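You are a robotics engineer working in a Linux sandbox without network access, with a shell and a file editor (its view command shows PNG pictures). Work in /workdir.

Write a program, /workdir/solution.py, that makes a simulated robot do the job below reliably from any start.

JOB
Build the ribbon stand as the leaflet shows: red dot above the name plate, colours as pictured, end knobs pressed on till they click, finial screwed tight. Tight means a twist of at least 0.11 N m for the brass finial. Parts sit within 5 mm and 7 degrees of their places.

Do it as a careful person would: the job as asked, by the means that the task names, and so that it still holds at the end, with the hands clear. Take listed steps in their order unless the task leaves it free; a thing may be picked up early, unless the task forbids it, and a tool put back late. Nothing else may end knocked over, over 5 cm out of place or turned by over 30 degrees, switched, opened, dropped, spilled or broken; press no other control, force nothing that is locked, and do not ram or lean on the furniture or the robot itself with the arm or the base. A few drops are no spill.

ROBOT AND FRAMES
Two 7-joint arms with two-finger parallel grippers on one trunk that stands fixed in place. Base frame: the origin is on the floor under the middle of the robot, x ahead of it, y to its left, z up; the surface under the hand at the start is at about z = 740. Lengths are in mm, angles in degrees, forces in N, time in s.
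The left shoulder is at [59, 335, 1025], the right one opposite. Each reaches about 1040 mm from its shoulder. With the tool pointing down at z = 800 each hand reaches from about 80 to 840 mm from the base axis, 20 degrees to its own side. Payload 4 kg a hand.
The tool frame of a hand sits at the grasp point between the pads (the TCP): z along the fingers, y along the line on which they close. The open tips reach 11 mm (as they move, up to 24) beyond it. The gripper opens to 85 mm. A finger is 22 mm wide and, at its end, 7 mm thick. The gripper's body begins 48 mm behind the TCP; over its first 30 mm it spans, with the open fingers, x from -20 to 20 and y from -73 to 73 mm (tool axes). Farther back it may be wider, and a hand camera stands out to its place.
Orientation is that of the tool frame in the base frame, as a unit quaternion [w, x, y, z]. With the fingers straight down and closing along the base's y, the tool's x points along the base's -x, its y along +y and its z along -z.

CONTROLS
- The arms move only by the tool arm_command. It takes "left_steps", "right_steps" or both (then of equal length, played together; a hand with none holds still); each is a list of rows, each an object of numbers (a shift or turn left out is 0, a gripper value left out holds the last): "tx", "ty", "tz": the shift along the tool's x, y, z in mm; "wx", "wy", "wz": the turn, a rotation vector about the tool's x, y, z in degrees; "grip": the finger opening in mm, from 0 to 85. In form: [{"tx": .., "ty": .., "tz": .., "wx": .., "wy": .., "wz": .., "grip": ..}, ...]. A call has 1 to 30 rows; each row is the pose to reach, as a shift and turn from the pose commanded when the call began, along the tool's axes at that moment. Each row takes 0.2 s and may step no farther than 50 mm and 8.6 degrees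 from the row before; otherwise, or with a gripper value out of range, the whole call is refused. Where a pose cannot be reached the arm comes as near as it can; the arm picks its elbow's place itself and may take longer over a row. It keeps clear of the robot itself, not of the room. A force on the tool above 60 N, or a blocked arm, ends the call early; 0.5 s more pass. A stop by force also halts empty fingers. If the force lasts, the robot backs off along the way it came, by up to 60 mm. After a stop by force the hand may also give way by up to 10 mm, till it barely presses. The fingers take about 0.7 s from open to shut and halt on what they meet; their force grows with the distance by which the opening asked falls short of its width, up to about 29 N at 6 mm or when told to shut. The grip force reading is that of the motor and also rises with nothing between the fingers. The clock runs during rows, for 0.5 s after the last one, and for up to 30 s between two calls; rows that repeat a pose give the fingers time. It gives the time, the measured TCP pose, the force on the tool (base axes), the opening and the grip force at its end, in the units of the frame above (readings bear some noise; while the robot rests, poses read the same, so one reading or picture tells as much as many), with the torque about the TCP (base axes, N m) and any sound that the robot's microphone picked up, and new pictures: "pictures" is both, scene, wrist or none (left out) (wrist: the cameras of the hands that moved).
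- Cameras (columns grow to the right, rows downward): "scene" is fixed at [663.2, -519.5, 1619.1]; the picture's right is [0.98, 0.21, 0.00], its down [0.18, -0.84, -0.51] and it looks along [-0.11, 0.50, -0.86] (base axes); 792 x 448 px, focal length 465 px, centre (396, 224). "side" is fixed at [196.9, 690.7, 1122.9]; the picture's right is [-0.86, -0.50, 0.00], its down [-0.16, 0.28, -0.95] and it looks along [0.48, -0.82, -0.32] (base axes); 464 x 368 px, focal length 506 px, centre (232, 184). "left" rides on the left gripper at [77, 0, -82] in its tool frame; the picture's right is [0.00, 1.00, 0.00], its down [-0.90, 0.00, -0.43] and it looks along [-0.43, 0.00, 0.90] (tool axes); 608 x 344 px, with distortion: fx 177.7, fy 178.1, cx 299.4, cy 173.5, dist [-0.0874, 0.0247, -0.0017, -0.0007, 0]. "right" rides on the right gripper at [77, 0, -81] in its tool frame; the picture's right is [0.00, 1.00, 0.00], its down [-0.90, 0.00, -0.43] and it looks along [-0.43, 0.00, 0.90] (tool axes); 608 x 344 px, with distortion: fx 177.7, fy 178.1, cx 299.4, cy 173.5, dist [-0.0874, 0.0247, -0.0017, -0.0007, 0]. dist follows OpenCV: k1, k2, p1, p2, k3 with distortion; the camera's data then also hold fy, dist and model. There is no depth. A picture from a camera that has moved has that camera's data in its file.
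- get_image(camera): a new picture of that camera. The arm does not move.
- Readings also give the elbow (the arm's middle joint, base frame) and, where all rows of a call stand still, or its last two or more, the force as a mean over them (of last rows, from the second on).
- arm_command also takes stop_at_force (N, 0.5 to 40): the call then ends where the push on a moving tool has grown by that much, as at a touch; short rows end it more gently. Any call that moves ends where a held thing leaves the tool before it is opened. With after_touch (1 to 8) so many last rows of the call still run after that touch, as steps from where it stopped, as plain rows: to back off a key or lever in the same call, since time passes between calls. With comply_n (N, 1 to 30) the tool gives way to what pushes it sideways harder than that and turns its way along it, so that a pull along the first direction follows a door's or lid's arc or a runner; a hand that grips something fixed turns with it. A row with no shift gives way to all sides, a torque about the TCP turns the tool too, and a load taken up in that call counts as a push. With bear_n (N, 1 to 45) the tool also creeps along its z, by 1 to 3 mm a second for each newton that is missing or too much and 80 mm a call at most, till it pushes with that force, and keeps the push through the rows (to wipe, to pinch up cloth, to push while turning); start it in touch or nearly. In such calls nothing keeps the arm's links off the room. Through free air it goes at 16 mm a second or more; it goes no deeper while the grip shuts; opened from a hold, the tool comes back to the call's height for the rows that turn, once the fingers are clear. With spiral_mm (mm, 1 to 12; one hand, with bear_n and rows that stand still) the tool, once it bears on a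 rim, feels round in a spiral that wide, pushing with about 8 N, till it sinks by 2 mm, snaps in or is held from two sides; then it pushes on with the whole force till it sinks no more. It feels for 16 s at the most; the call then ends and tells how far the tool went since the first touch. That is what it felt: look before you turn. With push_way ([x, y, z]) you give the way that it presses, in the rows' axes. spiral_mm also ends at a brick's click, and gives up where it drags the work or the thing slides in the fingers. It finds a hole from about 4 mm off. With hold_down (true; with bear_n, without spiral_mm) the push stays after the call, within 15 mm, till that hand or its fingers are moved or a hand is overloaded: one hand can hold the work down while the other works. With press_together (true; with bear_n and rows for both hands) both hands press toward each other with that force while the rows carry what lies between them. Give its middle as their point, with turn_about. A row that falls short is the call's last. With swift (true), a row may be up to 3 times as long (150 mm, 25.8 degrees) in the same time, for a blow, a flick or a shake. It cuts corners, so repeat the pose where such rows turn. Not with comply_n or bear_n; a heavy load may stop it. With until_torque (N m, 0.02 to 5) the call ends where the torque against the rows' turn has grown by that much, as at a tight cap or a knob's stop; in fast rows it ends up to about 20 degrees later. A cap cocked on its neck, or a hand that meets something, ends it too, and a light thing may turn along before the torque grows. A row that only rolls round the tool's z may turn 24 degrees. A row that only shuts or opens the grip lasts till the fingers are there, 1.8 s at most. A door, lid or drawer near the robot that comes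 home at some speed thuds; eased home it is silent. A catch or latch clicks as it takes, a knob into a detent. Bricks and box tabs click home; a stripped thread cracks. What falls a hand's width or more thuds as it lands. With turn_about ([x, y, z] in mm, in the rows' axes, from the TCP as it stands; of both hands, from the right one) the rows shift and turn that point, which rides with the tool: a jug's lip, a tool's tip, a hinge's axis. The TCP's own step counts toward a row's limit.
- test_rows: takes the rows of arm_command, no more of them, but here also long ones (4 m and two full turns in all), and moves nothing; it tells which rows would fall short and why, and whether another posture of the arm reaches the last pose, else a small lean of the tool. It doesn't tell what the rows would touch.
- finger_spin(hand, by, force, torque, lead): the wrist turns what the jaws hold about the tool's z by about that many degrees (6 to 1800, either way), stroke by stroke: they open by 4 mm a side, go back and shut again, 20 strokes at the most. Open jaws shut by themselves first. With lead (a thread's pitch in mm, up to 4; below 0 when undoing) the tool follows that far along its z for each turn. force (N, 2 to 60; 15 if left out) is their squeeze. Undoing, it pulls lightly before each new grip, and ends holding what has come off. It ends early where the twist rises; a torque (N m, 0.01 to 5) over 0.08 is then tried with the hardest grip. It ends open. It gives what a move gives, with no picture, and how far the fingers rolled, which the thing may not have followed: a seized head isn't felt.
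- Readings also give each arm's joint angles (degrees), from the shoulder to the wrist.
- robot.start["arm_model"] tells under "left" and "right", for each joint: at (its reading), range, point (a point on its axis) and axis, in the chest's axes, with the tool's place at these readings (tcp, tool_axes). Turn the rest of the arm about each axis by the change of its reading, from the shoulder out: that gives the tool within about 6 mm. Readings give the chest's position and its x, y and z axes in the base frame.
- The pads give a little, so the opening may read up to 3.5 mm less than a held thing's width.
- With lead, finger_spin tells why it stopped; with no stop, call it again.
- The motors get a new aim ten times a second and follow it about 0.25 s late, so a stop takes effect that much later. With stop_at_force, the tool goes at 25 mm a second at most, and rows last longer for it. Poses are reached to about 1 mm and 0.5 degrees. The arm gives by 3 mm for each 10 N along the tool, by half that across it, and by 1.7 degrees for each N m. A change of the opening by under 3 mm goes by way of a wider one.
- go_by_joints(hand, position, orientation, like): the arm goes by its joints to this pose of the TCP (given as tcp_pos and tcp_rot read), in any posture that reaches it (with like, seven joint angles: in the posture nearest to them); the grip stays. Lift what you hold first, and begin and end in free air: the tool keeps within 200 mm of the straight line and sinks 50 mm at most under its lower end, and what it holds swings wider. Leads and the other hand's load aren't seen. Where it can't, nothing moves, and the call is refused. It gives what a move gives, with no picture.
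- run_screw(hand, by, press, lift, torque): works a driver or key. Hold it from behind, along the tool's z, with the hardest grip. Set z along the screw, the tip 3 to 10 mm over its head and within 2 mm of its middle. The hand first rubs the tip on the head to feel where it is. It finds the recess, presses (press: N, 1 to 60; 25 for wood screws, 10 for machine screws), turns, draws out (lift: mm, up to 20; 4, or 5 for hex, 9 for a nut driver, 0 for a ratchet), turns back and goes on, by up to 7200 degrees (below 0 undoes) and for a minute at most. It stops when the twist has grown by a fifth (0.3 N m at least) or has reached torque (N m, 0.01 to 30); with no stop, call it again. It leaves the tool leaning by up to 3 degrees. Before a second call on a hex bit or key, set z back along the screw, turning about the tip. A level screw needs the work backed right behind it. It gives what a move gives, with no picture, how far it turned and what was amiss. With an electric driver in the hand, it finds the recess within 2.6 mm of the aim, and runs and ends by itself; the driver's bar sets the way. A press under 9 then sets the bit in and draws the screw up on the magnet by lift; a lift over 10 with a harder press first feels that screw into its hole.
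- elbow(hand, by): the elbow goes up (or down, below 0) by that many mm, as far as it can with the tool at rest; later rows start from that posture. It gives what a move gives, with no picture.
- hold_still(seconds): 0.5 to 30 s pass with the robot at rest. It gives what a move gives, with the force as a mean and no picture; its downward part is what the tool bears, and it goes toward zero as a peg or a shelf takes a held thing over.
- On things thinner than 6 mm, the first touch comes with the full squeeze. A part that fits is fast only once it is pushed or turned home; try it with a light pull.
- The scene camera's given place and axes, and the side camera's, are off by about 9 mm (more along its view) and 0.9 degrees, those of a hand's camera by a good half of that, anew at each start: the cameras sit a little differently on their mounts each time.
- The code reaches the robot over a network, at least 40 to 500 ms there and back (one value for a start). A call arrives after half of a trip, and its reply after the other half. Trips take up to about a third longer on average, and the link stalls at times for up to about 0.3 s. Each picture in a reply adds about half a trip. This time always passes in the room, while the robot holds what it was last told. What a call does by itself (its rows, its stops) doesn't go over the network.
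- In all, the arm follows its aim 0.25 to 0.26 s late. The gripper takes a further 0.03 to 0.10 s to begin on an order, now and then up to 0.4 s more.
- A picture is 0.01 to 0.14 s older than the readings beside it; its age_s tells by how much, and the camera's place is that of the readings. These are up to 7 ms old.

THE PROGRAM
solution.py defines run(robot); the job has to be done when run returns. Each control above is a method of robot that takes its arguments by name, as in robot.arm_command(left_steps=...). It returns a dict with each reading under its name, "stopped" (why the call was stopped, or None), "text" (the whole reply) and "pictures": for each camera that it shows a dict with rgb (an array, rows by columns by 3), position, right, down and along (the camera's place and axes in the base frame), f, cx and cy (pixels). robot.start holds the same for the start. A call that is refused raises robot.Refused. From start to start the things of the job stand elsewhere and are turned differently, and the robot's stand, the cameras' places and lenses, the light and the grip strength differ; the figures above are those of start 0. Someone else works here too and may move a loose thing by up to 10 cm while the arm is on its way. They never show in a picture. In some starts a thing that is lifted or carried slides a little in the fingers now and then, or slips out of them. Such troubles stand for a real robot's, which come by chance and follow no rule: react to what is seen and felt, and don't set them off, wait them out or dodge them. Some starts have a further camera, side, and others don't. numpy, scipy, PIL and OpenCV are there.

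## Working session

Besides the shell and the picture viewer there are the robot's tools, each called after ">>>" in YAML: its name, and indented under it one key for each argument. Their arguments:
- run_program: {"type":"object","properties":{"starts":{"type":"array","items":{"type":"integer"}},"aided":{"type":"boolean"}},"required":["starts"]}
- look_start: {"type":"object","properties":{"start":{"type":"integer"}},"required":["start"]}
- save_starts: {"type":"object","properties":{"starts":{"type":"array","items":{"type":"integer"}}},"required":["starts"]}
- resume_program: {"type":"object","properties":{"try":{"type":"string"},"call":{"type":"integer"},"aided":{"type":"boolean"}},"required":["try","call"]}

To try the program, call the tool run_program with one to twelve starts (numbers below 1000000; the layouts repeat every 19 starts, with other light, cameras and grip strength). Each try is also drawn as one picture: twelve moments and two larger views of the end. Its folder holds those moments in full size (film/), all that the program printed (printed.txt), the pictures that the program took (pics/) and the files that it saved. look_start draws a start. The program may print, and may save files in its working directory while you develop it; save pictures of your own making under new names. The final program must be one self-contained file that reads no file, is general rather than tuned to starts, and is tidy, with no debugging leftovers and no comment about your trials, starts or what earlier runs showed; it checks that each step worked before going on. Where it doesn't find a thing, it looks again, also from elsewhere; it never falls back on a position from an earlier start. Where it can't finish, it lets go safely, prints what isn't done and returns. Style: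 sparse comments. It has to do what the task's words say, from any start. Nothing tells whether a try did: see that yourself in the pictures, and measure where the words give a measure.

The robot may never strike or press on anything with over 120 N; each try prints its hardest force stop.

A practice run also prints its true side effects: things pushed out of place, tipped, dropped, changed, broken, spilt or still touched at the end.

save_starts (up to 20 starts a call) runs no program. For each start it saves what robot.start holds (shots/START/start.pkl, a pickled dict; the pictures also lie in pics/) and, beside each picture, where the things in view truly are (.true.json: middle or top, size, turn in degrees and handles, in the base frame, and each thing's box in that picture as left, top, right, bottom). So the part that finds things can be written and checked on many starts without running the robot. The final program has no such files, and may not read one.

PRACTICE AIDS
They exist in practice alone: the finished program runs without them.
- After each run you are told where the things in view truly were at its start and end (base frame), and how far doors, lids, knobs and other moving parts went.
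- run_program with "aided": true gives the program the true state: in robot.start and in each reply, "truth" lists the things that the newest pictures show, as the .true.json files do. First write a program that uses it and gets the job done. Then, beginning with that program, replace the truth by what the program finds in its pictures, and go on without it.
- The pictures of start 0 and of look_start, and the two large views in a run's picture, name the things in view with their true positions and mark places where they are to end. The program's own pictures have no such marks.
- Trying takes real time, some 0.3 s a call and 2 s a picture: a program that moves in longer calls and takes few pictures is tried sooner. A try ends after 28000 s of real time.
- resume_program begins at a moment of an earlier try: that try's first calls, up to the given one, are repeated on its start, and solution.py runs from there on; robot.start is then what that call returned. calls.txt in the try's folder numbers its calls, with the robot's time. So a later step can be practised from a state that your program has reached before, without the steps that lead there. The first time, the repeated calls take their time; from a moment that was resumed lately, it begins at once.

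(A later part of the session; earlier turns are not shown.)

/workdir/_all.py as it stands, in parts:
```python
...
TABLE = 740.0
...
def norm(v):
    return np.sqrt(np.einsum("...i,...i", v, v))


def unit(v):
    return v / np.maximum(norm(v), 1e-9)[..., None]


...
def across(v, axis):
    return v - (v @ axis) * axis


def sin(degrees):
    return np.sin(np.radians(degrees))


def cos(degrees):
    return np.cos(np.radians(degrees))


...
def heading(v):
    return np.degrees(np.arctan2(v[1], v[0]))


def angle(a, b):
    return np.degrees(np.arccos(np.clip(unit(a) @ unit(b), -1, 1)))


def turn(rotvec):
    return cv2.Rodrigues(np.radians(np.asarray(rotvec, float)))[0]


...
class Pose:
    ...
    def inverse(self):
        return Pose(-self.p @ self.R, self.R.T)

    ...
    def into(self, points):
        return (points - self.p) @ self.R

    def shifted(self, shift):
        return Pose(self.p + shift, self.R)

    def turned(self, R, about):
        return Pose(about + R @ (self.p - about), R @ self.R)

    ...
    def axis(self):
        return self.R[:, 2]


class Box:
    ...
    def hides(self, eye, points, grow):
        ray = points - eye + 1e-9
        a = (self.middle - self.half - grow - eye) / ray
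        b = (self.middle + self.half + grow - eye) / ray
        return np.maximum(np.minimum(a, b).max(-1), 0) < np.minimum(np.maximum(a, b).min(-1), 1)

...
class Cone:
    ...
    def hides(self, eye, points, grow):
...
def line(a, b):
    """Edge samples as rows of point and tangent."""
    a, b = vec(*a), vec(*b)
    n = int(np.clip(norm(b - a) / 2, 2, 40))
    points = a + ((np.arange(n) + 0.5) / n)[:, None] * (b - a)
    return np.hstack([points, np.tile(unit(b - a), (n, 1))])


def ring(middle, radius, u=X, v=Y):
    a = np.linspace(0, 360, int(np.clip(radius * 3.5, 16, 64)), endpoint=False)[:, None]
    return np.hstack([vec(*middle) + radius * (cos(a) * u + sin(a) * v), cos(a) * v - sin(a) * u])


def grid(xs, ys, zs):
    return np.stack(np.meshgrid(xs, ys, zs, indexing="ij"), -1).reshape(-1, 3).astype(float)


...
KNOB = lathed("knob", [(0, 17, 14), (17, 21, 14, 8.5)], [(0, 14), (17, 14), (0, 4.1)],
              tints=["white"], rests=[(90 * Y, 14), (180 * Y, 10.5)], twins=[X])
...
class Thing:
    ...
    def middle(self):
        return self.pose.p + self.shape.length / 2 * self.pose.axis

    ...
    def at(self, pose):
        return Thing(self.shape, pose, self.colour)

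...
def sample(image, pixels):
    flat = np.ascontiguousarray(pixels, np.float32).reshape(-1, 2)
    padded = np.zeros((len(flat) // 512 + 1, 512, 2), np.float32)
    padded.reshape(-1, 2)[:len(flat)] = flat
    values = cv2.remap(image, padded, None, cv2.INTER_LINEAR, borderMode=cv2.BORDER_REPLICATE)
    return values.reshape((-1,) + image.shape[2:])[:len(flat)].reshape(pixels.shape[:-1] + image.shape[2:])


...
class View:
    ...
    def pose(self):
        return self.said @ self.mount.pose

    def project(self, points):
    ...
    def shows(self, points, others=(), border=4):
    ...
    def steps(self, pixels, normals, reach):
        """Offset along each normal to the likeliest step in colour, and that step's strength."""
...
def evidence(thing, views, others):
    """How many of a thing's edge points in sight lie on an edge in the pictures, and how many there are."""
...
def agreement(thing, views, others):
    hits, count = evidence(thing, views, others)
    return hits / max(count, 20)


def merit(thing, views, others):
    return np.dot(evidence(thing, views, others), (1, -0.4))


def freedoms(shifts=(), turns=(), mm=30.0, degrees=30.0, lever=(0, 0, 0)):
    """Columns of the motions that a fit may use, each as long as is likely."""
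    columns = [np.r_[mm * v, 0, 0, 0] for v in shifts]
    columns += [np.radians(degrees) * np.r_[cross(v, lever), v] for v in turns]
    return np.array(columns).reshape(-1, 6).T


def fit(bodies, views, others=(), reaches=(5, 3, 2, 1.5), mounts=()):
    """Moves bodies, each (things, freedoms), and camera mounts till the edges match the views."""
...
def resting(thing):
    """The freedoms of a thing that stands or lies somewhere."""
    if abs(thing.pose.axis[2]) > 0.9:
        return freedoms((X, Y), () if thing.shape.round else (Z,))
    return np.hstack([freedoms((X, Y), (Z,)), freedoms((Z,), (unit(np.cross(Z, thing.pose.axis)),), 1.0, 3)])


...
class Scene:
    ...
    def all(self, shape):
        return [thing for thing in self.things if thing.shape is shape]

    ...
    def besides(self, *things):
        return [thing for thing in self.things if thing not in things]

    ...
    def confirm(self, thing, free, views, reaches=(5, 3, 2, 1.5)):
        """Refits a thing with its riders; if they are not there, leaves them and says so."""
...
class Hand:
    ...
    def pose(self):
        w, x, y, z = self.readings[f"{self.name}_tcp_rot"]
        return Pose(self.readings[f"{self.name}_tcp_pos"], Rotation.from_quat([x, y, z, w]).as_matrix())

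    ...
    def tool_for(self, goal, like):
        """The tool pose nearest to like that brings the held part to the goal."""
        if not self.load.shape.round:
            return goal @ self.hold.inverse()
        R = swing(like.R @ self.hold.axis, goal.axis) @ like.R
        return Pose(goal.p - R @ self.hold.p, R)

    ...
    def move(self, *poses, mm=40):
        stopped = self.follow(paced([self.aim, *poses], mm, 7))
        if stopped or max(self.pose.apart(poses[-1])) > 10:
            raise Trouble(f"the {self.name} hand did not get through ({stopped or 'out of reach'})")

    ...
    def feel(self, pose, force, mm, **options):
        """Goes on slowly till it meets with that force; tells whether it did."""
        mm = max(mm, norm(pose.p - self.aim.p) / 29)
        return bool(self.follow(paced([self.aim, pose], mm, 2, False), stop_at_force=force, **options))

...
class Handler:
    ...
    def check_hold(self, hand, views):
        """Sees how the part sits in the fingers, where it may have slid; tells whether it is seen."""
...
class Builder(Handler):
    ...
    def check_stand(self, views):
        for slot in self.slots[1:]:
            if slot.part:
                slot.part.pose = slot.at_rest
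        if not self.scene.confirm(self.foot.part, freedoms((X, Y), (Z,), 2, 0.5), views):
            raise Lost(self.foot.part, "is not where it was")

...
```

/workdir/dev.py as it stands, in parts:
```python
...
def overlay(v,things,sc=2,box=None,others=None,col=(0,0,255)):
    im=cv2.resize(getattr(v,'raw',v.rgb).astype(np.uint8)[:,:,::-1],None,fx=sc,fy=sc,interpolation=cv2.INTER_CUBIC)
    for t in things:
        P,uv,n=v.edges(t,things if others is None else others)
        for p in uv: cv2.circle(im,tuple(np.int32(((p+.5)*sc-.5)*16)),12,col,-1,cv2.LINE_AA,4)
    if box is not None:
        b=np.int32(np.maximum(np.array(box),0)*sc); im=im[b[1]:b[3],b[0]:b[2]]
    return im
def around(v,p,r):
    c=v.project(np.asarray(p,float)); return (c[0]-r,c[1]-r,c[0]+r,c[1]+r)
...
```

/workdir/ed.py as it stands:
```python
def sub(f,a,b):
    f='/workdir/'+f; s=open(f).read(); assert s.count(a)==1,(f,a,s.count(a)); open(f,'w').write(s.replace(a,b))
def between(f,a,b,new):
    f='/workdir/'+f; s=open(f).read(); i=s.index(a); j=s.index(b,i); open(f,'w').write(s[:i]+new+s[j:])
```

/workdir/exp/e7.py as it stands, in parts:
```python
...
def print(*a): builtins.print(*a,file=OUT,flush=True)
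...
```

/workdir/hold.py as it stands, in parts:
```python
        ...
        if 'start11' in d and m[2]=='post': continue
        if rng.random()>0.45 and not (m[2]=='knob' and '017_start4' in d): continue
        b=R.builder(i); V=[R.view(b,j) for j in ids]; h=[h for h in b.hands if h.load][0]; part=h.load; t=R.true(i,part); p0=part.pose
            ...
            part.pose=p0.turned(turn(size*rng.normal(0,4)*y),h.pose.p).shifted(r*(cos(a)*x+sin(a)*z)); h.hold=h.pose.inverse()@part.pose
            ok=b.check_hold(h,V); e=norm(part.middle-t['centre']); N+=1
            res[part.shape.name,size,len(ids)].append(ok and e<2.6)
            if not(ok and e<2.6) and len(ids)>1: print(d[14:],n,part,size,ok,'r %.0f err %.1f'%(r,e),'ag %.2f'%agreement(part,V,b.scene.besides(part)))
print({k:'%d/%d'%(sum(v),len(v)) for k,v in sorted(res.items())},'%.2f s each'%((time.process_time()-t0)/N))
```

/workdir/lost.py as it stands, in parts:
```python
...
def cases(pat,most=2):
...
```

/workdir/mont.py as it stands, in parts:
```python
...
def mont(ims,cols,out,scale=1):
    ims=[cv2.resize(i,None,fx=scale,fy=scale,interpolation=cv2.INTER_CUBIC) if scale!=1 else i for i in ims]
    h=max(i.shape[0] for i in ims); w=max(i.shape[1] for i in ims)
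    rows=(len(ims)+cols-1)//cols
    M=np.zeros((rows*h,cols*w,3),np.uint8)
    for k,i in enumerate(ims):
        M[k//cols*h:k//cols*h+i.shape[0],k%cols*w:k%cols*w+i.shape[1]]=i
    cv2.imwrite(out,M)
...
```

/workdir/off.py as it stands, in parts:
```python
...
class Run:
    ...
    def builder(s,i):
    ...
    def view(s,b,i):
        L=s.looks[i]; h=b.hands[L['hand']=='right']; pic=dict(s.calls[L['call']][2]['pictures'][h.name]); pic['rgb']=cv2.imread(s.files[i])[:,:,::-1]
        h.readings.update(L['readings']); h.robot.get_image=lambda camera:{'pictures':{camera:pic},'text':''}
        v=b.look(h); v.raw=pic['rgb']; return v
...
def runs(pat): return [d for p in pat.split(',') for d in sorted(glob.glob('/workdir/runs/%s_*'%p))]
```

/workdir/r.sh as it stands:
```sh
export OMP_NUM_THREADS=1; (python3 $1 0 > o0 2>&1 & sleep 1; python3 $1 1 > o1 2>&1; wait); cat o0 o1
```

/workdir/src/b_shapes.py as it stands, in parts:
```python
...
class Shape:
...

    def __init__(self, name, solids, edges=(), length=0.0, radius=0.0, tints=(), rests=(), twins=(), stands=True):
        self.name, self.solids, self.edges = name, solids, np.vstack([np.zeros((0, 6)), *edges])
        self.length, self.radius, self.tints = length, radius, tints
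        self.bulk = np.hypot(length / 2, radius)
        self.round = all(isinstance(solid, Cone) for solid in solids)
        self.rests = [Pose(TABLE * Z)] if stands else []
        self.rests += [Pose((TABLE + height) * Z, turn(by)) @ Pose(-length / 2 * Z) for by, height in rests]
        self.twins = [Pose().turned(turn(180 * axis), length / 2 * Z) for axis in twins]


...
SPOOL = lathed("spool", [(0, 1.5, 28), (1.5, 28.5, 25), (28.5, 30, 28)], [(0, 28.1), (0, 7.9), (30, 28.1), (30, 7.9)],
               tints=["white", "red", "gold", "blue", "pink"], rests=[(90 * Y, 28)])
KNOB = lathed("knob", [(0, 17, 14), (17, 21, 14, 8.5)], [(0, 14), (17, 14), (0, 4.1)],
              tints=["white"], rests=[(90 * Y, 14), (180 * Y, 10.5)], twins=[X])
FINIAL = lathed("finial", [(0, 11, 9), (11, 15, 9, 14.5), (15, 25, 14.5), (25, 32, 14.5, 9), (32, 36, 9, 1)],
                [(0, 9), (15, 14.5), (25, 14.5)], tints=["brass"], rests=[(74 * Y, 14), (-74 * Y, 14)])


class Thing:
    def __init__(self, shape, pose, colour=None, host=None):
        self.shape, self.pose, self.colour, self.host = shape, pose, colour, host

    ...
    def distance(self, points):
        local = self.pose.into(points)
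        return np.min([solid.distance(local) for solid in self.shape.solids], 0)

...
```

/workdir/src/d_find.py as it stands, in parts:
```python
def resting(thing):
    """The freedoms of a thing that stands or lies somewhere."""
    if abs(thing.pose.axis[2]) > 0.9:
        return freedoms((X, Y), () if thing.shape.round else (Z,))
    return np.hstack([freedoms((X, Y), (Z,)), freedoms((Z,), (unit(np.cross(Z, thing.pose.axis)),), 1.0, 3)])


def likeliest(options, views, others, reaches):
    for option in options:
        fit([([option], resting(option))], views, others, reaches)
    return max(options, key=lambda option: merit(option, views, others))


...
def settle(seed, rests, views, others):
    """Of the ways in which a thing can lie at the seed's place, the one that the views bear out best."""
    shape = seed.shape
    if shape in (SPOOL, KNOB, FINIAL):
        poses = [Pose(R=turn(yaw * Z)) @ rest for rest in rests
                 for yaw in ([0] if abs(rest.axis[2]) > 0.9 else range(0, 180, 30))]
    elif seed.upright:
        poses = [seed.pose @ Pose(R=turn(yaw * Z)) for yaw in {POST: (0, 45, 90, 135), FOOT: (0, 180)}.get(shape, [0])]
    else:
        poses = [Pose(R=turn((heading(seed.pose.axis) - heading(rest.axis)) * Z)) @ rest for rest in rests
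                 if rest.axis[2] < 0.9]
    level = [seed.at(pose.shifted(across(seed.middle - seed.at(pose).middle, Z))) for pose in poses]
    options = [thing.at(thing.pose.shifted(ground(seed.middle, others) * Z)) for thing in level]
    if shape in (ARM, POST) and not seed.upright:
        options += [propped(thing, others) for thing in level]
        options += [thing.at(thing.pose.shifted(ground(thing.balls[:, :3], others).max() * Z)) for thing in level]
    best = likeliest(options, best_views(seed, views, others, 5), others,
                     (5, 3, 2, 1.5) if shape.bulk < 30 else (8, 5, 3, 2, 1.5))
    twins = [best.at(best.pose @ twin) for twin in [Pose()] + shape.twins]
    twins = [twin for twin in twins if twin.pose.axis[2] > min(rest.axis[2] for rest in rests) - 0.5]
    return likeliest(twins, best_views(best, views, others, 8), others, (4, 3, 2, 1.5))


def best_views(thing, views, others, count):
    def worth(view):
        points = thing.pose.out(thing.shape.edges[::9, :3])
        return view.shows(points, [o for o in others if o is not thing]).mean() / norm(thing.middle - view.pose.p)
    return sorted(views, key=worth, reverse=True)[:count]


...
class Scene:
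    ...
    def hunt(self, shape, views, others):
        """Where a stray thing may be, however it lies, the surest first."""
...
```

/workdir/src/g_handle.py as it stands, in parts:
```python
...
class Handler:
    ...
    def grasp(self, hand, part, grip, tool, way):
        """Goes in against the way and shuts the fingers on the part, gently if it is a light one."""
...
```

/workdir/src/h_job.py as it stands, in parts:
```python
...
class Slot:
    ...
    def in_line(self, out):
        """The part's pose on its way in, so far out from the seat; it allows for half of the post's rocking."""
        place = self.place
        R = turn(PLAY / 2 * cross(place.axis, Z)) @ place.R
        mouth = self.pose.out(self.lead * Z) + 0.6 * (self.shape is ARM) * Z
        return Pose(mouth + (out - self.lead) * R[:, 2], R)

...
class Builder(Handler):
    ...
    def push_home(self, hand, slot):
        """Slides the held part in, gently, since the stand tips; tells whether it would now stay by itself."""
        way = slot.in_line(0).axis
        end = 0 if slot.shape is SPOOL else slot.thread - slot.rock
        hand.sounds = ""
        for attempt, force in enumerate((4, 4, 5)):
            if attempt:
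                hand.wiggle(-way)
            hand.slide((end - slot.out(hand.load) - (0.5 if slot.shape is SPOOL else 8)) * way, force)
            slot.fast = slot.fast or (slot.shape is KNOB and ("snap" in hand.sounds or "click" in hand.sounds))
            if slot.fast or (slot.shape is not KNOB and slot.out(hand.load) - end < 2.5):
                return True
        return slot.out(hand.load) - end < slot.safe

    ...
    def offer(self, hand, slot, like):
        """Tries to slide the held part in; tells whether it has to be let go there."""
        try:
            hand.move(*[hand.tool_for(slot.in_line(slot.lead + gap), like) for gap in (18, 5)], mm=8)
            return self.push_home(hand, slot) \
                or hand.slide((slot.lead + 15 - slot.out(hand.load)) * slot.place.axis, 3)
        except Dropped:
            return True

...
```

```bash
cd /workdir && cp -r src exp/src017 && python3 - <<'E'
from ed import *
between('src/g_handle.py',"        for slides in ([(0, 0, 0)], grid(","    def grasp(",'''        for turns in ([0], [-14, 14]):
            trials = [part.at(part.pose.turned(turn(by * y), hand.pose.p).shifted(aside * x + out * z))
                      for aside, out, by in grid(range(-12, 13, 6), range(-12, 13, 6), turns)]
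            for count, reaches in ((6, (6, 4, 2)), (1, (3, 2, 1.5))):
                for trial in trials:
                    fit([([trial], freedoms((x, z), (y,), 3, 4))], views, others, reaches)
                trials = sorted(trials, key=lambda trial: -merit(trial, views, others))[:count]
            if merit(trials[0], views, others) > merit(part, views, others) + 5:
                part.pose = trials[0].pose
            if agreement(part, views, others) > 0.33:
                hand.hold = hand.pose.inverse() @ part.pose
                return True
        part.pose = hand.pose @ hand.hold
        return False

''')
E
cat ed.py; sed -n '/def check_hold/,/def grasp/p' src/g_handle.py | tail -8; sh r.sh hold.py | tail -40 | cut -c1-400
```

```text
def sub(f,a,b):
    f='/workdir/'+f; s=open(f).read(); assert s.count(a)==1,(f,a,s.count(a)); open(f,'w').write(s.replace(a,b))
def between(f,a,b,new):
    f='/workdir/'+f; s=open(f).read(); i=s.index(a); j=s.index(b,i); open(f,'w').write(s[:i]+new+s[j:])
                part.pose = trials[0].pose
            if agreement(part, views, others) > 0.33:
                hand.hold = hand.pose.inverse() @ part.pose
                return True
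        part.pose = hand.pose @ hand.hold
        return False

    def grasp(self, hand, part, grip, tool, way):
016_start13 250 red spool 0 True r 0 err 2.9 ag 0.57
016_start13 250 red spool 1 True r 11 err 2.9 ag 0.56
017_start10 394 knob 0 True r 0 err 6.7 ag 0.64
017_start10 394 knob 1 True r 8 err 12.4 ag 0.61
017_start17 328 pink spool 1 True r 11 err 3.6 ag 0.54
017_start17 467 knob 0 True r 0 err 4.3 ag 0.64
017_start17 467 knob 1 True r 6 err 2.6 ag 0.66
{('arm', 0, 2): '14/14', ('arm', 1, 2): '14/14', ('finial', 0, 2): '1/1', ('finial', 1, 2): '1/1', ('knob', 0, 1): '3/3', ('knob', 0, 2): '8/10', ('knob', 1, 1): '3/3', ('knob', 1, 2): '8/10', ('post', 0, 2): '5/5', ('post', 1, 2): '3/3', ('spool', 0, 2): '16/17', ('spool', 1, 2): '14/16'} 0.63 s each
016_start10 206 arm 1 True r 7 err 7.5 ag 0.60
017_start11 213 arm 1 True r 5 err 4.0 ag 0.57
{('arm', 0, 2): '18/18', ('arm', 1, 2): '16/18', ('finial', 0, 2): '2/2', ('finial', 1, 2): '2/2', ('knob', 0, 1): '2/3', ('knob', 0, 2): '14/14', ('knob', 1, 1): '2/2', ('knob', 1, 2): '11/11', ('post', 0, 1): '0/1', ('post', 0, 2): '1/1', ('post', 1, 1): '0/1', ('post', 1, 2): '1/1', ('spool', 0, 2): '9/9', ('spool', 1, 2): '9/9'} 0.64 s each
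```

```bash
cd /workdir && cat > t.py <<'E'
from off import *
ims=[]
for d,n in (('017_start10',394),('017_start17',467),('017_start4',362),('016_start10',206)):
    R=Run(d); i=R.at(n); b=R.builder(i); V=[R.view(b,j) for j in (i-1,i)]; h=[h for h in b.hands if h.load][0]; part=h.load; old=part.at(part.pose); O=b.scene.besides(part)
    b.check_stand(V); b.check_hold(h,V); print(d,[np.round(evidence(t,[v],O)) for t in (old,part) for v in V])
    for v in V:
        for t in (old,part): ims.append(cv2.resize(overlay(v,[t],5,around(v,old.middle,45),O),(330,330)))
mont(ims,4,'v/a.png')
E
python3 t.py
```

```text
017_start10 [array([24., 36.]), array([35., 74.]), array([31., 43.]), array([48., 81.])]
017_start17 [array([36., 88.]), array([33., 61.]), array([60., 90.]), array([35., 59.])]
017_start4 [array([23., 38.]), array([13., 67.]), array([20., 29.]), array([65., 86.])]
016_start10 [array([ 5., 35.]), array([ 9., 68.]), array([18., 37.]), array([43., 68.])]
```

View /workdir/v/a.png

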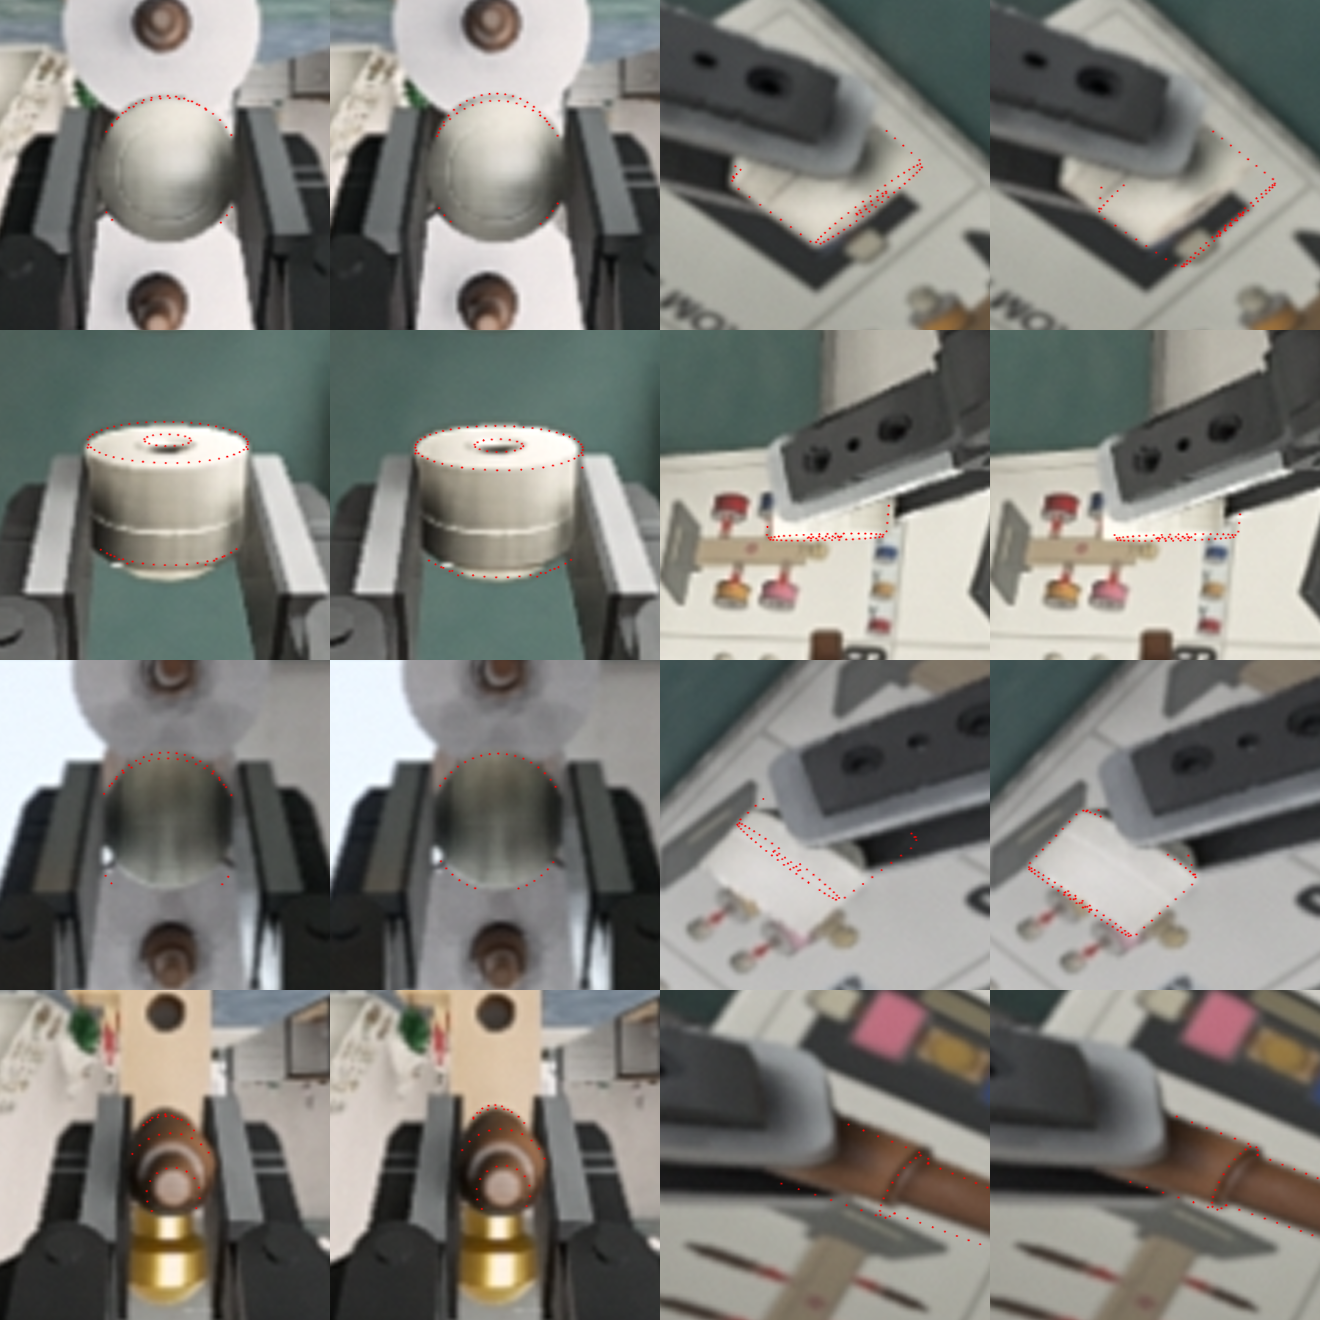

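```bash
cd /workdir && cat > t.py <<'E'
from off import *
import re
ims=[];S={}
for d in runs('017')[:8]:
    R=Run(d)
    for l in open(d+'/dev.txt'):
        m=re.match(r' *(\d+) +\S+ (confirm|hold) knob (True )?agree',l)
        if not m: continue
        i=R.at(int(m[1])); b=R.builder(i); v=R.view(b,i); h=b.hands[R.looks[i]['hand']=='right']
        if m[2]=='confirm':
            part=min(b.scene.all(KNOB),key=lambda t:norm(t.middle-h.pose.p)); b.scene.confirm(part,resting(part),[v])
        else: part=[h for h in b.hands if h.load][0].load
        for z in np.arange(8,22,.5):
            for r in np.arange(7,14.6,.5):
                e=ring((0,0,z),r); P,T=part.pose.out(e[:,:3]),e[:,3:]@part.pose.R.T
                ok=v.shows(P)&~part.hides(v.pose.p,P,-1.5); P,T=P[ok],T[ok]
                if len(P)<3: continue
                uv=v.project(P); n=unit(v.project(P+.2*T)-uv)[:,::-1]*(1,-1); ms,st=v.steps(uv,n,1.5)
                a=S.setdefault((m[2],z,r),[0,0]); a[0]+=np.sum(np.clip((st-.25)/.4,0,1)*(abs(ms)<.5)); a[1]+=len(P)
for k in('confirm','hold'):
    print(k,'   ',' '.join('%4.1f'%r for r in np.arange(7,14.6,.5)))
    for z in np.arange(10,22,1): print('%4.1f      '%z,' '.join('%4.0f'%(100*S[k,z,r][0]/S[k,z,r][1]) if (k,z,r) in S else '   .' for r in np.arange(7,14.6,.5)))
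E
python3 t.py
cat > t2.py <<'E'
from off import *
ims=[]
for d,n,k in (('017_start17',467,-1),('017_start4',362,0),('017_start10',394,0)):
    R=Run(d); i=R.at(n); b=R.builder(i); V=[R.view(b,j) for j in (i-1,i)]; h=[h for h in b.hands if h.load][0]; part=h.load
    if n==362: b.check_hold(h,V)
    v=V[1+k]; e=part.pose.into(v.pose.p); a,z=np.meshgrid(heading(e)+np.linspace(-80,80,400),np.linspace(-2,24,416))
    P=np.stack([14*cos(a),14*sin(a),z],-1); im=sample(v.raw.astype(np.float32),v.project(part.pose.out(P))).astype(np.uint8)[:,:,::-1].copy()
    for q in range(0,24,2): cv2.putText(im,'_%d'%q,(0,(q+2)*16),0,.4,(0,0,255)); cv2.line(im,(195,(q+2)*16),(205,(q+2)*16),(0,0,255))
    ims.append(im)
mont(ims,3,'v/a.png')
E
python3 t2.py
```

```text
confirm      7.0  7.5  8.0  8.5  9.0  9.5 10.0 10.5 11.0 11.5 12.0 12.5 13.0 13.5 14.0 14.5
10.0          .    .    .    .    .    .    .    .    .    .    .    2    4    6   42   56
11.0          .    .    .    .    .    .    .    .    .    .    .    1    2    7   43   60
12.0          .    .    .    .    .    .    .    .    .    .    .    1    2    6   46   65
13.0          .    .    .    .    .    .    .    .    .    .    .    1    1    5   48   71
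14.0          .    .    .    .    .    .    .    .    .    .    .    1    2    5   51   77
15.0          .    .    .    .    .    .    .    .    .    .    .    1    1    6   58   82
16.0         10   16   15   16   17    6    8   12   10    5    2    2    2    9   70   83
17.0         51   44   39   36   34    8   11   15   11    5    3    3    3   16   82   79
18.0          3    6    1    7    7    3    9   13    8    2    1    2    4   24   79   71
19.0          .    .    .    .    2    3   10   13    7    3    2    4    6   34   79   60
20.0          5    8    6    3    2    4   15   16    7    3    4    5    4   43   77   48
21.0          8    9   10    9    8    9   16   14    6    6    6    5    9   52   74   38
hold      7.0  7.5  8.0  8.5  9.0  9.5 10.0 10.5 11.0 11.5 12.0 12.5 13.0 13.5 14.0 14.5
10.0          .    .    .    .    .    .    .    .    .    .    .   50   42   41   39   33
11.0          .    .    .    .    .    .    .    .    .    .    .   23   23   29   31   31
12.0          .    .    .    .    .    .    .    .    .    .    .   24   22   22   26   24
13.0          .    .    .    .    .    .    .    .    .    .    .    6   13   15   20   25
14.0          .    .    .    .    .    .    .    .    .    .    .    7   16   15   21   26
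15.0          .    .    .    .    .    .    .    .    .    .    .   10   10   14   20   18
16.0          0    0    0    5    0    0    0    3    0    4    4    6    9   18   26   22
17.0          4    3    0    3    5    2    5   11   14   26   23   19   19   28   35   30
18.0         79   74   61   62   55   61   46   39   36   31   28   28   26   23   27   21
19.0          .    .    .    .    0    0    0    0    6   21   25   29   24   21   24   25
20.0          0    0    0    1    0    4    7   20   23   24   19   26   22   17   20   22
21.0          0    0    0    3   19   30   29   22   17   27   23   26   12   17   19   15
```

View /workdir/v/a.png

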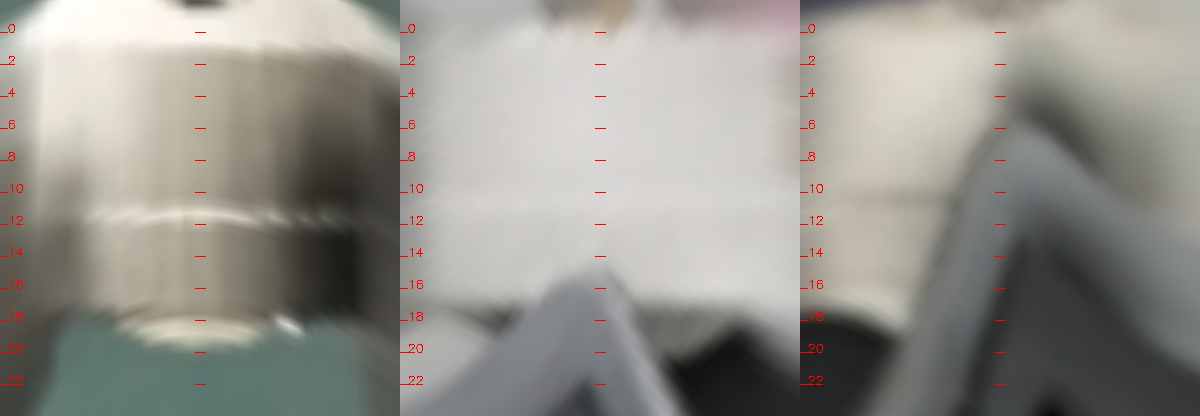

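```bash
cd /workdir && python3 - <<'E'
from ed import *
between('src/g_handle.py',"        fit([([part], freedoms((x, z), (y,), 0.3, 0.4))]","            if agreement(part, views, others) > 0.33",'''        fit([([part], freedoms((x, z), (y,), 0.3, 0.4))], views, others, (2, 1.5))

        def doubt(trial):
            return 1.8 * norm(trial.middle - part.middle) - merit(trial, views, others)

        for turns in ([0], [-14, 14]):
            trials = [part.at(part.pose.turned(turn(by * y), hand.pose.p).shifted(aside * x + out * z))
                      for aside, out, by in grid(range(-12, 13, 6), range(-12, 13, 6), turns)]
            for count, reaches in ((6, (6, 4, 2)), (1, (3, 2, 1.5))):
                for trial in trials:
                    fit([([trial], freedoms((x, z), (y,), 3, 4))], views, others, reaches)
                trials = sorted(trials, key=doubt)[:count]
            if doubt(trials[0]) < doubt(part) - 4:
                part.pose = trials[0].pose
''')
E
sed -i 's/rng.random()>0.45/rng.random()>0.9/' hold.py; sh r.sh hold.py | tail -40 | cut -c1-400
```

```text
016_start13 250 red spool 0 True r 0 err 2.9 ag 0.57
016_start13 250 red spool 1 True r 5 err 2.9 ag 0.56
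016_start16 121 arm 1 False r 12 err 13.5 ag 0.24
016_start16 142 arm 1 False r 13 err 12.4 ag 0.33
016_start16 163 arm 1 True r 7 err 3.6 ag 0.42
016_start3 96 arm 1 True r 12 err 12.1 ag 0.35
016_start3 116 arm 1 True r 8 err 7.6 ag 0.44
016_start3 309 gold spool 1 True r 12 err 7.9 ag 0.48
016_start7 213 arm 1 True r 5 err 4.9 ag 0.56
017_start10 232 arm 1 True r 13 err 11.8 ag 0.39
017_start10 394 knob 1 True r 6 err 6.7 ag 0.66
017_start10 415 knob 1 True r 9 err 5.0 ag 0.71
017_start12 62 post 0 True r 0 err 4.0 ag 0.82
017_start17 57 post 1 True r 9 err 8.4 ag 0.61
017_start17 131 arm 1 True r 10 err 5.4 ag 0.45
017_start17 467 knob 1 True r 7 err 2.7 ag 0.66
017_start2 98 arm 1 True r 12 err 12.2 ag 0.48
017_start7 99 post 1 True r 11 err 7.2 ag 0.64
017_start7 152 arm 1 True r 5 err 4.5 ag 0.48
017_start7 195 arm 1 True r 13 err 4.1 ag 0.61
017_start7 490 knob 1 True r 13 err 9.9 ag 0.57
{('arm', 0, 2): '27/27', ('arm', 1, 2): '16/27', ('finial', 0, 2): '9/9', ('finial', 1, 2): '9/9', ('knob', 0, 1): '4/4', ('knob', 0, 2): '21/21', ('knob', 1, 1): '1/4', ('knob', 1, 2): '17/21', ('post', 0, 1): '1/2', ('post', 0, 2): '11/12', ('post', 1, 1): '1/2', ('post', 1, 2): '7/9', ('spool', 0, 2): '27/28', ('spool', 1, 2): '25/27'} 0.64 s each
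016_start10 206 arm 1 True r 9 err 5.5 ag 0.55
016_start12 528 knob 1 True r 10 err 7.8 ag 0.73
016_start15 140 arm 1 True r 12 err 9.8 ag 0.52
016_start15 183 arm 1 True r 13 err 4.2 ag 0.69
016_start17 57 post 1 True r 4 err 5.0 ag 0.49
016_start9 42 post 1 True r 6 err 6.4 ag 0.45
016_start9 61 finial 1 True r 9 err 4.1 ag 0.71
017_start11 136 finial 1 True r 11 err 10.5 ag 0.48
017_start16 82 finial 1 True r 8 err 3.3 ag 0.48
017_start18 149 arm 1 True r 9 err 5.2 ag 0.41
017_start4 109 arm 1 True r 12 err 5.4 ag 0.50
017_start4 386 knob 0 True r 0 err 17.0 ag 0.47
017_start4 431 knob 1 True r 12 err 8.6 ag 0.49
{('arm', 0, 2): '32/32', ('arm', 1, 2): '27/32', ('finial', 0, 2): '7/7', ('finial', 1, 2): '4/7', ('knob', 0, 1): '2/3', ('knob', 0, 2): '24/25', ('knob', 1, 1): '1/2', ('knob', 1, 2): '20/22', ('post', 0, 1): '1/1', ('post', 0, 2): '8/8', ('post', 1, 1): '0/1', ('post', 1, 2): '6/8', ('spool', 0, 1): '1/1', ('spool', 0, 2): '24/24', ('spool', 1, 1): '1/1', ('spool', 1, 2): '24/24'} 0.65 s each
```

```bash
cd /workdir && python3 - <<'E'
from ed import *
sub('src/g_handle.py',"return 1.8 * norm(trial.middle - part.middle) - merit(trial, views, others)","return (1.8 if part.shape is KNOB else 0.4) * norm(trial.middle - part.middle) - merit(trial, views, others)")
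E
sh r.sh hold.py | tail -40 | cut -c1-400
```

```text
016_start13 250 red spool 0 True r 0 err 2.9 ag 0.57
016_start13 250 red spool 1 True r 5 err 2.9 ag 0.56
016_start16 121 arm 1 True r 12 err 6.4 ag 0.52
016_start16 163 arm 1 True r 7 err 3.6 ag 0.42
017_start10 394 knob 1 True r 6 err 6.7 ag 0.66
017_start10 415 knob 1 True r 9 err 5.0 ag 0.71
017_start12 62 post 0 True r 0 err 4.0 ag 0.82
017_start17 57 post 1 True r 9 err 8.4 ag 0.61
017_start17 467 knob 1 True r 7 err 2.7 ag 0.66
017_start7 99 post 1 True r 11 err 7.2 ag 0.64
017_start7 490 knob 1 True r 13 err 9.9 ag 0.57
{('arm', 0, 2): '27/27', ('arm', 1, 2): '25/27', ('finial', 0, 2): '9/9', ('finial', 1, 2): '9/9', ('knob', 0, 1): '4/4', ('knob', 0, 2): '21/21', ('knob', 1, 1): '1/4', ('knob', 1, 2): '17/21', ('post', 0, 1): '2/2', ('post', 0, 2): '11/12', ('post', 1, 1): '1/2', ('post', 1, 2): '7/9', ('spool', 0, 2): '27/28', ('spool', 1, 2): '26/27'} 0.63 s each
016_start12 528 knob 1 True r 10 err 7.8 ag 0.73
016_start15 183 arm 1 True r 13 err 4.2 ag 0.69
016_start17 57 post 1 True r 4 err 5.0 ag 0.49
016_start9 42 post 1 True r 6 err 9.7 ag 0.51
016_start9 61 finial 1 True r 9 err 4.1 ag 0.71
017_start16 82 finial 0 True r 0 err 5.6 ag 0.55
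017_start16 82 finial 1 True r 8 err 5.6 ag 0.55
017_start16 183 arm 1 True r 6 err 10.8 ag 0.55
017_start18 149 arm 1 True r 9 err 14.5 ag 0.37
017_start4 386 knob 0 True r 0 err 17.0 ag 0.47
017_start4 431 knob 1 True r 12 err 8.6 ag 0.49
{('arm', 0, 2): '32/32', ('arm', 1, 2): '29/32', ('finial', 0, 2): '6/7', ('finial', 1, 2): '5/7', ('knob', 0, 1): '2/3', ('knob', 0, 2): '24/25', ('knob', 1, 1): '1/2', ('knob', 1, 2): '20/22', ('post', 0, 1): '0/1', ('post', 0, 2): '8/8', ('post', 1, 1): '0/1', ('post', 1, 2): '6/8', ('spool', 0, 1): '1/1', ('spool', 0, 2): '24/24', ('spool', 1, 1): '1/1', ('spool', 1, 2): '24/24'} 0.63 s each
```

```bash
cd /workdir && python3 - <<'E'
from ed import *
sub('src/g_handle.py',"(1.8 if part.shape is KNOB else 0.4)","(1.8 if part.shape.bulk < 30 else 0.4)")
sub('src/g_handle.py',"((6, (6, 4, 2)), (1, (3, 2, 1.5)))","((6, (7, 4, 2)), (1, (4, 3, 2, 1.5)))")
sub('hold.py',"e=norm(part.middle-t['centre']); N+=1","E=part.middle-t['centre']; e=max(norm(across(E,part.pose.axis))*1.3,abs(E@part.pose.axis)/3); N+=1")
sub('hold.py',"'r %.0f err %.1f'%(r,e)","'r %.0f across %.1f along %.1f'%(r,norm(across(E,part.pose.axis)),E@part.pose.axis)")
E
sh r.sh hold.py | tail -40 | cut -c1-400
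```

```text
017_start17 57 post 1 True r 9 across 2.8 along -7.9 ag 0.62
017_start17 467 knob 1 True r 7 across 2.3 along -1.6 ag 0.68
{('arm', 0, 2): '27/27', ('arm', 1, 2): '27/27', ('finial', 0, 2): '9/9', ('finial', 1, 2): '9/9', ('knob', 0, 1): '4/4', ('knob', 0, 2): '21/21', ('knob', 1, 1): '3/4', ('knob', 1, 2): '20/21', ('post', 0, 1): '2/2', ('post', 0, 2): '12/12', ('post', 1, 1): '2/2', ('post', 1, 2): '8/9', ('spool', 0, 2): '28/28', ('spool', 1, 2): '27/27'} 0.63 s each
016_start12 528 knob 1 True r 10 across 0.0 along -7.8 ag 0.72
017_start11 136 finial 1 True r 11 across 2.9 along -10.0 ag 0.48
017_start16 82 finial 1 True r 8 across 3.3 along -0.0 ag 0.51
017_start16 183 arm 1 True r 6 across 10.7 along -0.6 ag 0.56
017_start4 386 knob 0 True r 0 across 1.2 along 16.9 ag 0.47
017_start4 431 knob 1 True r 12 across 0.8 along 8.6 ag 0.50
{('arm', 0, 2): '32/32', ('arm', 1, 2): '31/32', ('finial', 0, 2): '7/7', ('finial', 1, 2): '5/7', ('knob', 0, 1): '1/3', ('knob', 0, 2): '24/25', ('knob', 1, 1): '1/2', ('knob', 1, 2): '20/22', ('post', 0, 1): '0/1', ('post', 0, 2): '8/8', ('post', 1, 1): '0/1', ('post', 1, 2): '8/8', ('spool', 0, 1): '1/1', ('spool', 0, 2): '24/24', ('spool', 1, 1): '1/1', ('spool', 1, 2): '24/24'} 0.65 s each
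```

```bash
cd /workdir && cat hunt.py; cat cover.py; grep -E "TROUBLE" runs/017_start{2,8,12,13,15}/dev.txt | grep -v "no such\|no hand" 
```

```text
from lost import *
k=int(sys.argv[1]); ok=0
for n,(name,b,sh,V,C,T) in enumerate(cases('016')):
    if n%2!=k or not T or 'start4:' in name: continue
    S=b.scene; out=[]
    for f in S.hunt(sh,V,S.things)[:4]:
        a=agreement(f,best_views(f,V,S.things,5),S.things)
        e=min([norm(f.middle-t['centre']) for t in T],default=99)
        out.append(('T%.0f '%e if e<15 else 'f')+'%.2f'%a)
    if not out or out[0][:3] not in('T0 ','T1 ','T2 ','T3 ','T4 ','T5 '): print(name[4:],sh.name,len(V),[(list(map(int,t['centre'])),t['tilt']) for t in T],*out,flush=True)
from off import *
k=int(sys.argv[1]); rng=np.random.default_rng(k); res=collections.Counter(); bad=[]
for d in (runs('013')+['/workdir/runs/016_start%d'%s for s in(1,3,9,12,16,13)])[k::2]:
    R=Run(d); seen=set()
    for i,(who,slot) in R.who.items():
        if who!='mount' or slot in seen or slot in('foot','post'): continue
        seen.add(slot); b=R.builder(i); H=[h for h in b.hands if h.load]
        if not H: continue
        part=H[0].load; H[0].load=None; S=b.scene; j=max(j for j in R.who if j<i and R.who[j][0]=='pick_up')
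        a=vec(*R.looks[j]['readings'][H[0].name+'_tcp_pos']); e=part.middle; others=S.besides(part)
        for rep in range(2):
          for _ in range(50):
            p=(a+rng.random()*(e-a)+rng.normal(0,55,3))*(1,1,0); sh=part.shape
            lying=rng.random()<{ARM:1,FINIAL:1,KNOB:.5,SPOOL:.35}[sh]
            rest=[r for r in sh.rests if (abs(r.axis[2])<.9)==lying][-1]
            part.pose=Pose(p,turn(rng.uniform(0,360)*Z))@rest; g=ground(part.middle,others)
            if g not in(0,12,30): continue
            part.pose=part.pose.shifted(g*Z)
            gap=lambda:min(o.distance(part.balls[:,:3]+(.6*Z)).min() for o in others)
            if gap()<0 or S.table.inside(p)<10: continue
            if lying and g==0 and sh is not FINIAL:
                step=2*cross(part.pose.axis,Z)
                for _ in range(int(rng.exponential(25))):
                    part.pose=part.pose.shifted(step)
                    if gap()<0 or S.table.inside(part.middle)<10: part.pose=part.pose.shifted(-step); break
            break
          std=any(b.planner.visit_costs(h,g_,part,part.pose,Z).min()<np.inf for g_ in GRIPS[sh] for h in b.hands)
          r='std' if std else 'ext' if b.planner.extraction(part) else 'NONE'; res[sh.name,r]+=1
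          if r=='NONE':
              f=b.foot.part; bad.append((d,i,sh.name,part.pose.p,part.pose.R)); print(d[-8:],sh.name,(part.middle-f.pose.p).round(),part.pose.axis.round(1),str(min(others,key=lambda o:o.distance(part.middle))),'leaf %.0f'%S.one(LEAFLET).distance(part.middle))
print(sorted(res.items())); pickle.dump(bad,open('/tmp/bad%d.pkl'%k,'wb'))
runs/017_start2/dev.txt: 223  710.1 TROUBLE the gold spool slipped out of the fingers
runs/017_start8/dev.txt: 176  627.6 TROUBLE the red spool slipped out of the fingers
runs/017_start12/dev.txt:  38   94.8 TROUBLE the post slipped out of the fingers
runs/017_start12/dev.txt:  78  187.6 TROUBLE the finial slipped out of the fingers
runs/017_start13/dev.txt:  74  189.1 TROUBLE the finial slipped out of the fingers
runs/017_start15/dev.txt:  73  170.5 TROUBLE the finial slipped out of the fingers
runs/017_start15/dev.txt: 106  253.8 TROUBLE the finial slipped out of the fingers
```

```bash
cd /workdir && cat lost.py; python3 - <<'E'
from ed import *
sub('src/b_shapes.py','''    def __init__(self, name, solids, edges=(), length=0.0, radius=0.0, tints=(), rests=(), twins=(), stands=True):
''','''    def __init__(self, name, solids, edges=(), length=0.0, radius=0.0, tints=(), rests=(), twins=(), leans=(),
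                 stands=True):
''')
sub('src/b_shapes.py','''        self.rests = [Pose(TABLE * Z)] if stands else []
        self.rests += [Pose((TABLE + height) * Z, turn(by)) @ Pose(-length / 2 * Z) for by, height in rests]
''','''        self.rests, self.leans = ([Pose((TABLE + height) * Z, turn(by)) @ Pose(-length / 2 * Z) for by, height in ways]
                                  for ways in ([(0 * Z, length / 2)] * stands + list(rests), leans))
''')
sub('src/b_shapes.py','''"blue", "pink"], rests=[(90 * Y, 28)])''','''"blue", "pink"], rests=[(90 * Y, 28)], leans=[(19 * Y, 23), (45 * Y, 30)])''')
sub('src/b_shapes.py','''rests=[(90 * Y, 14), (180 * Y, 10.5)], twins=[X])''','''rests=[(90 * Y, 14), (180 * Y, 10.5)], twins=[X], leans=[(40 * Y, 16)])''')
sub('src/b_shapes.py','''tints=["brass"], rests=[(74 * Y, 14), (-74 * Y, 14)])''','''tints=["brass"],
                rests=[(sign * tilt * Y, height) for tilt, height in ((76, 14.5), (131, 17)) for sign in (1, -1)],
                leans=[(98 * Y, 15)])''')
sub('src/c_view.py','''    if abs(thing.pose.axis[2]) > 0.9:
        return freedoms((X, Y), ()''','''    if abs(thing.pose.axis[2]) > 0.99:
        return freedoms((X, Y), ()''')
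sub('src/d_find.py','''    best = likeliest(options, best_views(seed''','''    if len(rests) > 1 and any(other.distance(seed.middle) < shape.bulk for other in others):
        options += [placed(Pose(R=turn(yaw * Z)) @ lean) for lean in shape.leans for yaw in range(0, 360, 45)]
    best = likeliest(options, best_views(seed''')
sub('src/d_find.py','''    level = [seed.at(pose.shifted(across(seed.middle - seed.at(pose).middle, Z))) for pose in poses]
''','''    level = list(map(placed, poses))
''')
sub('src/d_find.py','''    shape = seed.shape
    if shape in (SPOOL''','''    def placed(pose):
        return seed.at(pose.shifted(across(seed.middle - seed.at(pose).middle, Z)))

    shape = seed.shape
    if shape in (SPOOL''')
sub('src/h_job.py','''        hand.sounds = ""
        for attempt''','''        for attempt''')
sub('src/h_job.py','''(0.5 if slot.shape is SPOOL else 8)''','''(0.5 if slot.shape is SPOOL else 14)''')
sub('src/h_job.py','''        try:
            hand.move(*[hand.tool_for(slot.in_line(slot.lead + gap), like) for gap in (18, 5)], mm=8)
''','''        hand.sounds = ""
        try:
            hand.move(hand.tool_for(slot.in_line(slot.lead + 18), like), mm=8)
            hand.feel(hand.tool_for(slot.in_line(slot.lead + 5), like), 4, 3)
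''')
E
sed -i "s/cases('016')/cases('016,017')/; s/'start4:' in name/'016_start4:' in name/" hunt.py; time sh r.sh hunt.py
```

```text
"""offline cases of refind: (run, looks, shape, true centre)"""
from off import *
NM={'arm':'spool arm','spool':'ribbon spool','knob':'knob','post':'post','finial':'finial','holder':'holder','foot':'foot'}
def cases(pat,most=2):
    for d in runs(pat):
        if 'REFIND' not in open(d+'/dev.txt').read(): continue
        R=Run(d); idx=[]; seen=collections.Counter()
        for l in open(d+'/dev.txt'):
            if 'TROUBLE' in l or '=====' in l: idx=[]
            if '  pic ' in l: idx.append(int(l.split('#')[1]))
            if 'REFIND' in l and idx:
                nm=l.split('REFIND')[1].split(' True')[0].split(' False')[0].split()[-1]
                if nm not in NM: continue
                b=R.builder(idx[-1]); S=b.scene
                if not BY[nm].round: S.things=[t for t in S.things if t.shape is not BY[nm]]
                T={tuple(np.round(vec(*t['centre'])/8)):t for i in idx[-4:] for t in R.looks[i]['truth'] if NM[nm] in t['name'] and t['centre'][2]>700 and all(norm(o.middle-t['centre'])>8 for o in S.things)}
                key=(nm,tuple(np.round(vec(*list(T.values())[0]['centre'])/40)) if T else None); seen[key]+=1
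                if seen[key]>most: continue
                V=[R.view(b,i) for i in idx]
                yield d[-11:].split('/')[-1]+':'+l.split()[0],b,BY[nm],[v for v in V if v.pose.p[2]>1120],[v for v in V if v.pose.p[2]<=1120],list(T.values())
start7:333 spool 5 [([252, -284, 768], 90)] T8 0.39 f0.27 f0.54
start15:92 finial 4 [([624, -284, 755], 74)] T6 0.49
start2:275 spool 10 [([532, 56, 761], 15)] T7 0.64
start8:203 spool 4 [([438, -229, 764], 22)] T11 0.51 f0.48
start2:247 spool 4 [([532, 56, 761], 15)] T7 0.56 f0.46
start8:238 spool 10 [([438, -229, 764], 22)] T10 0.51 f0.48Traceback (most recent call last):
  File "<stdin>", line 16, in <module>
  File "/workdir/ed.py", line 2, in sub
    f='/workdir/'+f; s=open(f).read(); assert s.count(a)==1,(f,a,s.count(a)); open(f,'w').write(s.replace(a,b))
                                              ^^^^^^^^^^^^^
AssertionError: ('/workdir/src/c_view.py', '    if abs(thing.pose.axis[2]) > 0.9:\n        return freedoms((X, Y), ()', 0)

real	2m47.880s
user	5m12.918s
sys	0m0.965s
```

```bash
cd /workdir && python3 - <<'E'
from ed import *
sub('src/d_find.py','''    if abs(thing.pose.axis[2]) > 0.9:
        return freedoms((X, Y), ()''','''    if abs(thing.pose.axis[2]) > 0.99:
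        return freedoms((X, Y), ()''')
sub('src/d_find.py','''    best = likeliest(options, best_views(seed''','''    if len(rests) > 1 and any(other.distance(seed.middle) < shape.bulk for other in others):
        options += [placed(Pose(R=turn(yaw * Z)) @ lean) for lean in shape.leans for yaw in range(0, 360, 45)]
    best = likeliest(options, best_views(seed''')
sub('src/d_find.py','''    level = [seed.at(pose.shifted(across(seed.middle - seed.at(pose).middle, Z))) for pose in poses]
''','''    level = list(map(placed, poses))
''')
sub('src/d_find.py','''    shape = seed.shape
    if shape in (SPOOL''','''    def placed(pose):
        return seed.at(pose.shifted(across(seed.middle - seed.at(pose).middle, Z)))

    shape = seed.shape
    if shape in (SPOOL''')
sub('src/h_job.py','''        hand.sounds = ""
        for attempt''','''        for attempt''')
sub('src/h_job.py','''(0.5 if slot.shape is SPOOL else 8)''','''(0.5 if slot.shape is SPOOL else 14)''')
sub('src/h_job.py','''        try:
            hand.move(*[hand.tool_for(slot.in_line(slot.lead + gap), like) for gap in (18, 5)], mm=8)
''','''        hand.sounds = ""
        try:
            hand.move(hand.tool_for(slot.in_line(slot.lead + 18), like), mm=8)
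            hand.feel(hand.tool_for(slot.in_line(slot.lead + 5), like), 4, 3)
''')
E
cat > hunt.py <<'E'
from lost import *
k=int(sys.argv[1]); ok=0
for n,(name,b,sh,V,C,T) in enumerate(cases('016,017')):
    if n%2!=k or not T or '016_start4:' in name: continue
    S=b.scene; out=[]; good=False
    for f in S.hunt(sh,V,S.things)[:3]:
        a=agreement(f,best_views(f,V,S.things,5),S.things)
        t=min(T,key=lambda t:norm(f.middle-t['centre'])); e=norm(f.middle-t['centre'])
        out.append(('T%.0f '%e if e<15 else 'f')+'%.2f'%a)
        close=[v for v in C if norm(v.pose.p-f.middle)<390 and v.shows(f.middle[None],(),60)[0]][:3]
        if e<15 and sh.round and close and not f.host:
            g=settle(f,sh.rests,close+V,S.things); a=agreement(g,close,S.things); e=norm(g.middle-t['centre']); tl=angle(g.pose.axis,Z); de=min(abs(tl-t['tilt']),abs(180-tl-t['tilt']) if sh is SPOOL else 999)
            out.append('-> %.1f tilt %.0f ag %.2f/%d'%(e,tl,a,len(close))); good|=e<2.5 and de<6 and a>.55
        else: good|=e<5
    if not good: print(name[4:],sh.name,len(V),[(list(map(int,t['centre'])),t['tilt']) for t in T],*out,flush=True)
    ok+=good
print('ok',ok)
E
time sh r.sh hunt.py
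```

```text
start10:171 arm 10 [([523, 290, 778], 90)] T2 0.48 -> 4.9 tilt 92 ag 0.46/3 f0.39 f0.34
ok 38
ok 39
real	4m23.303s
user	8m23.024s
sys	0m0.723s
```

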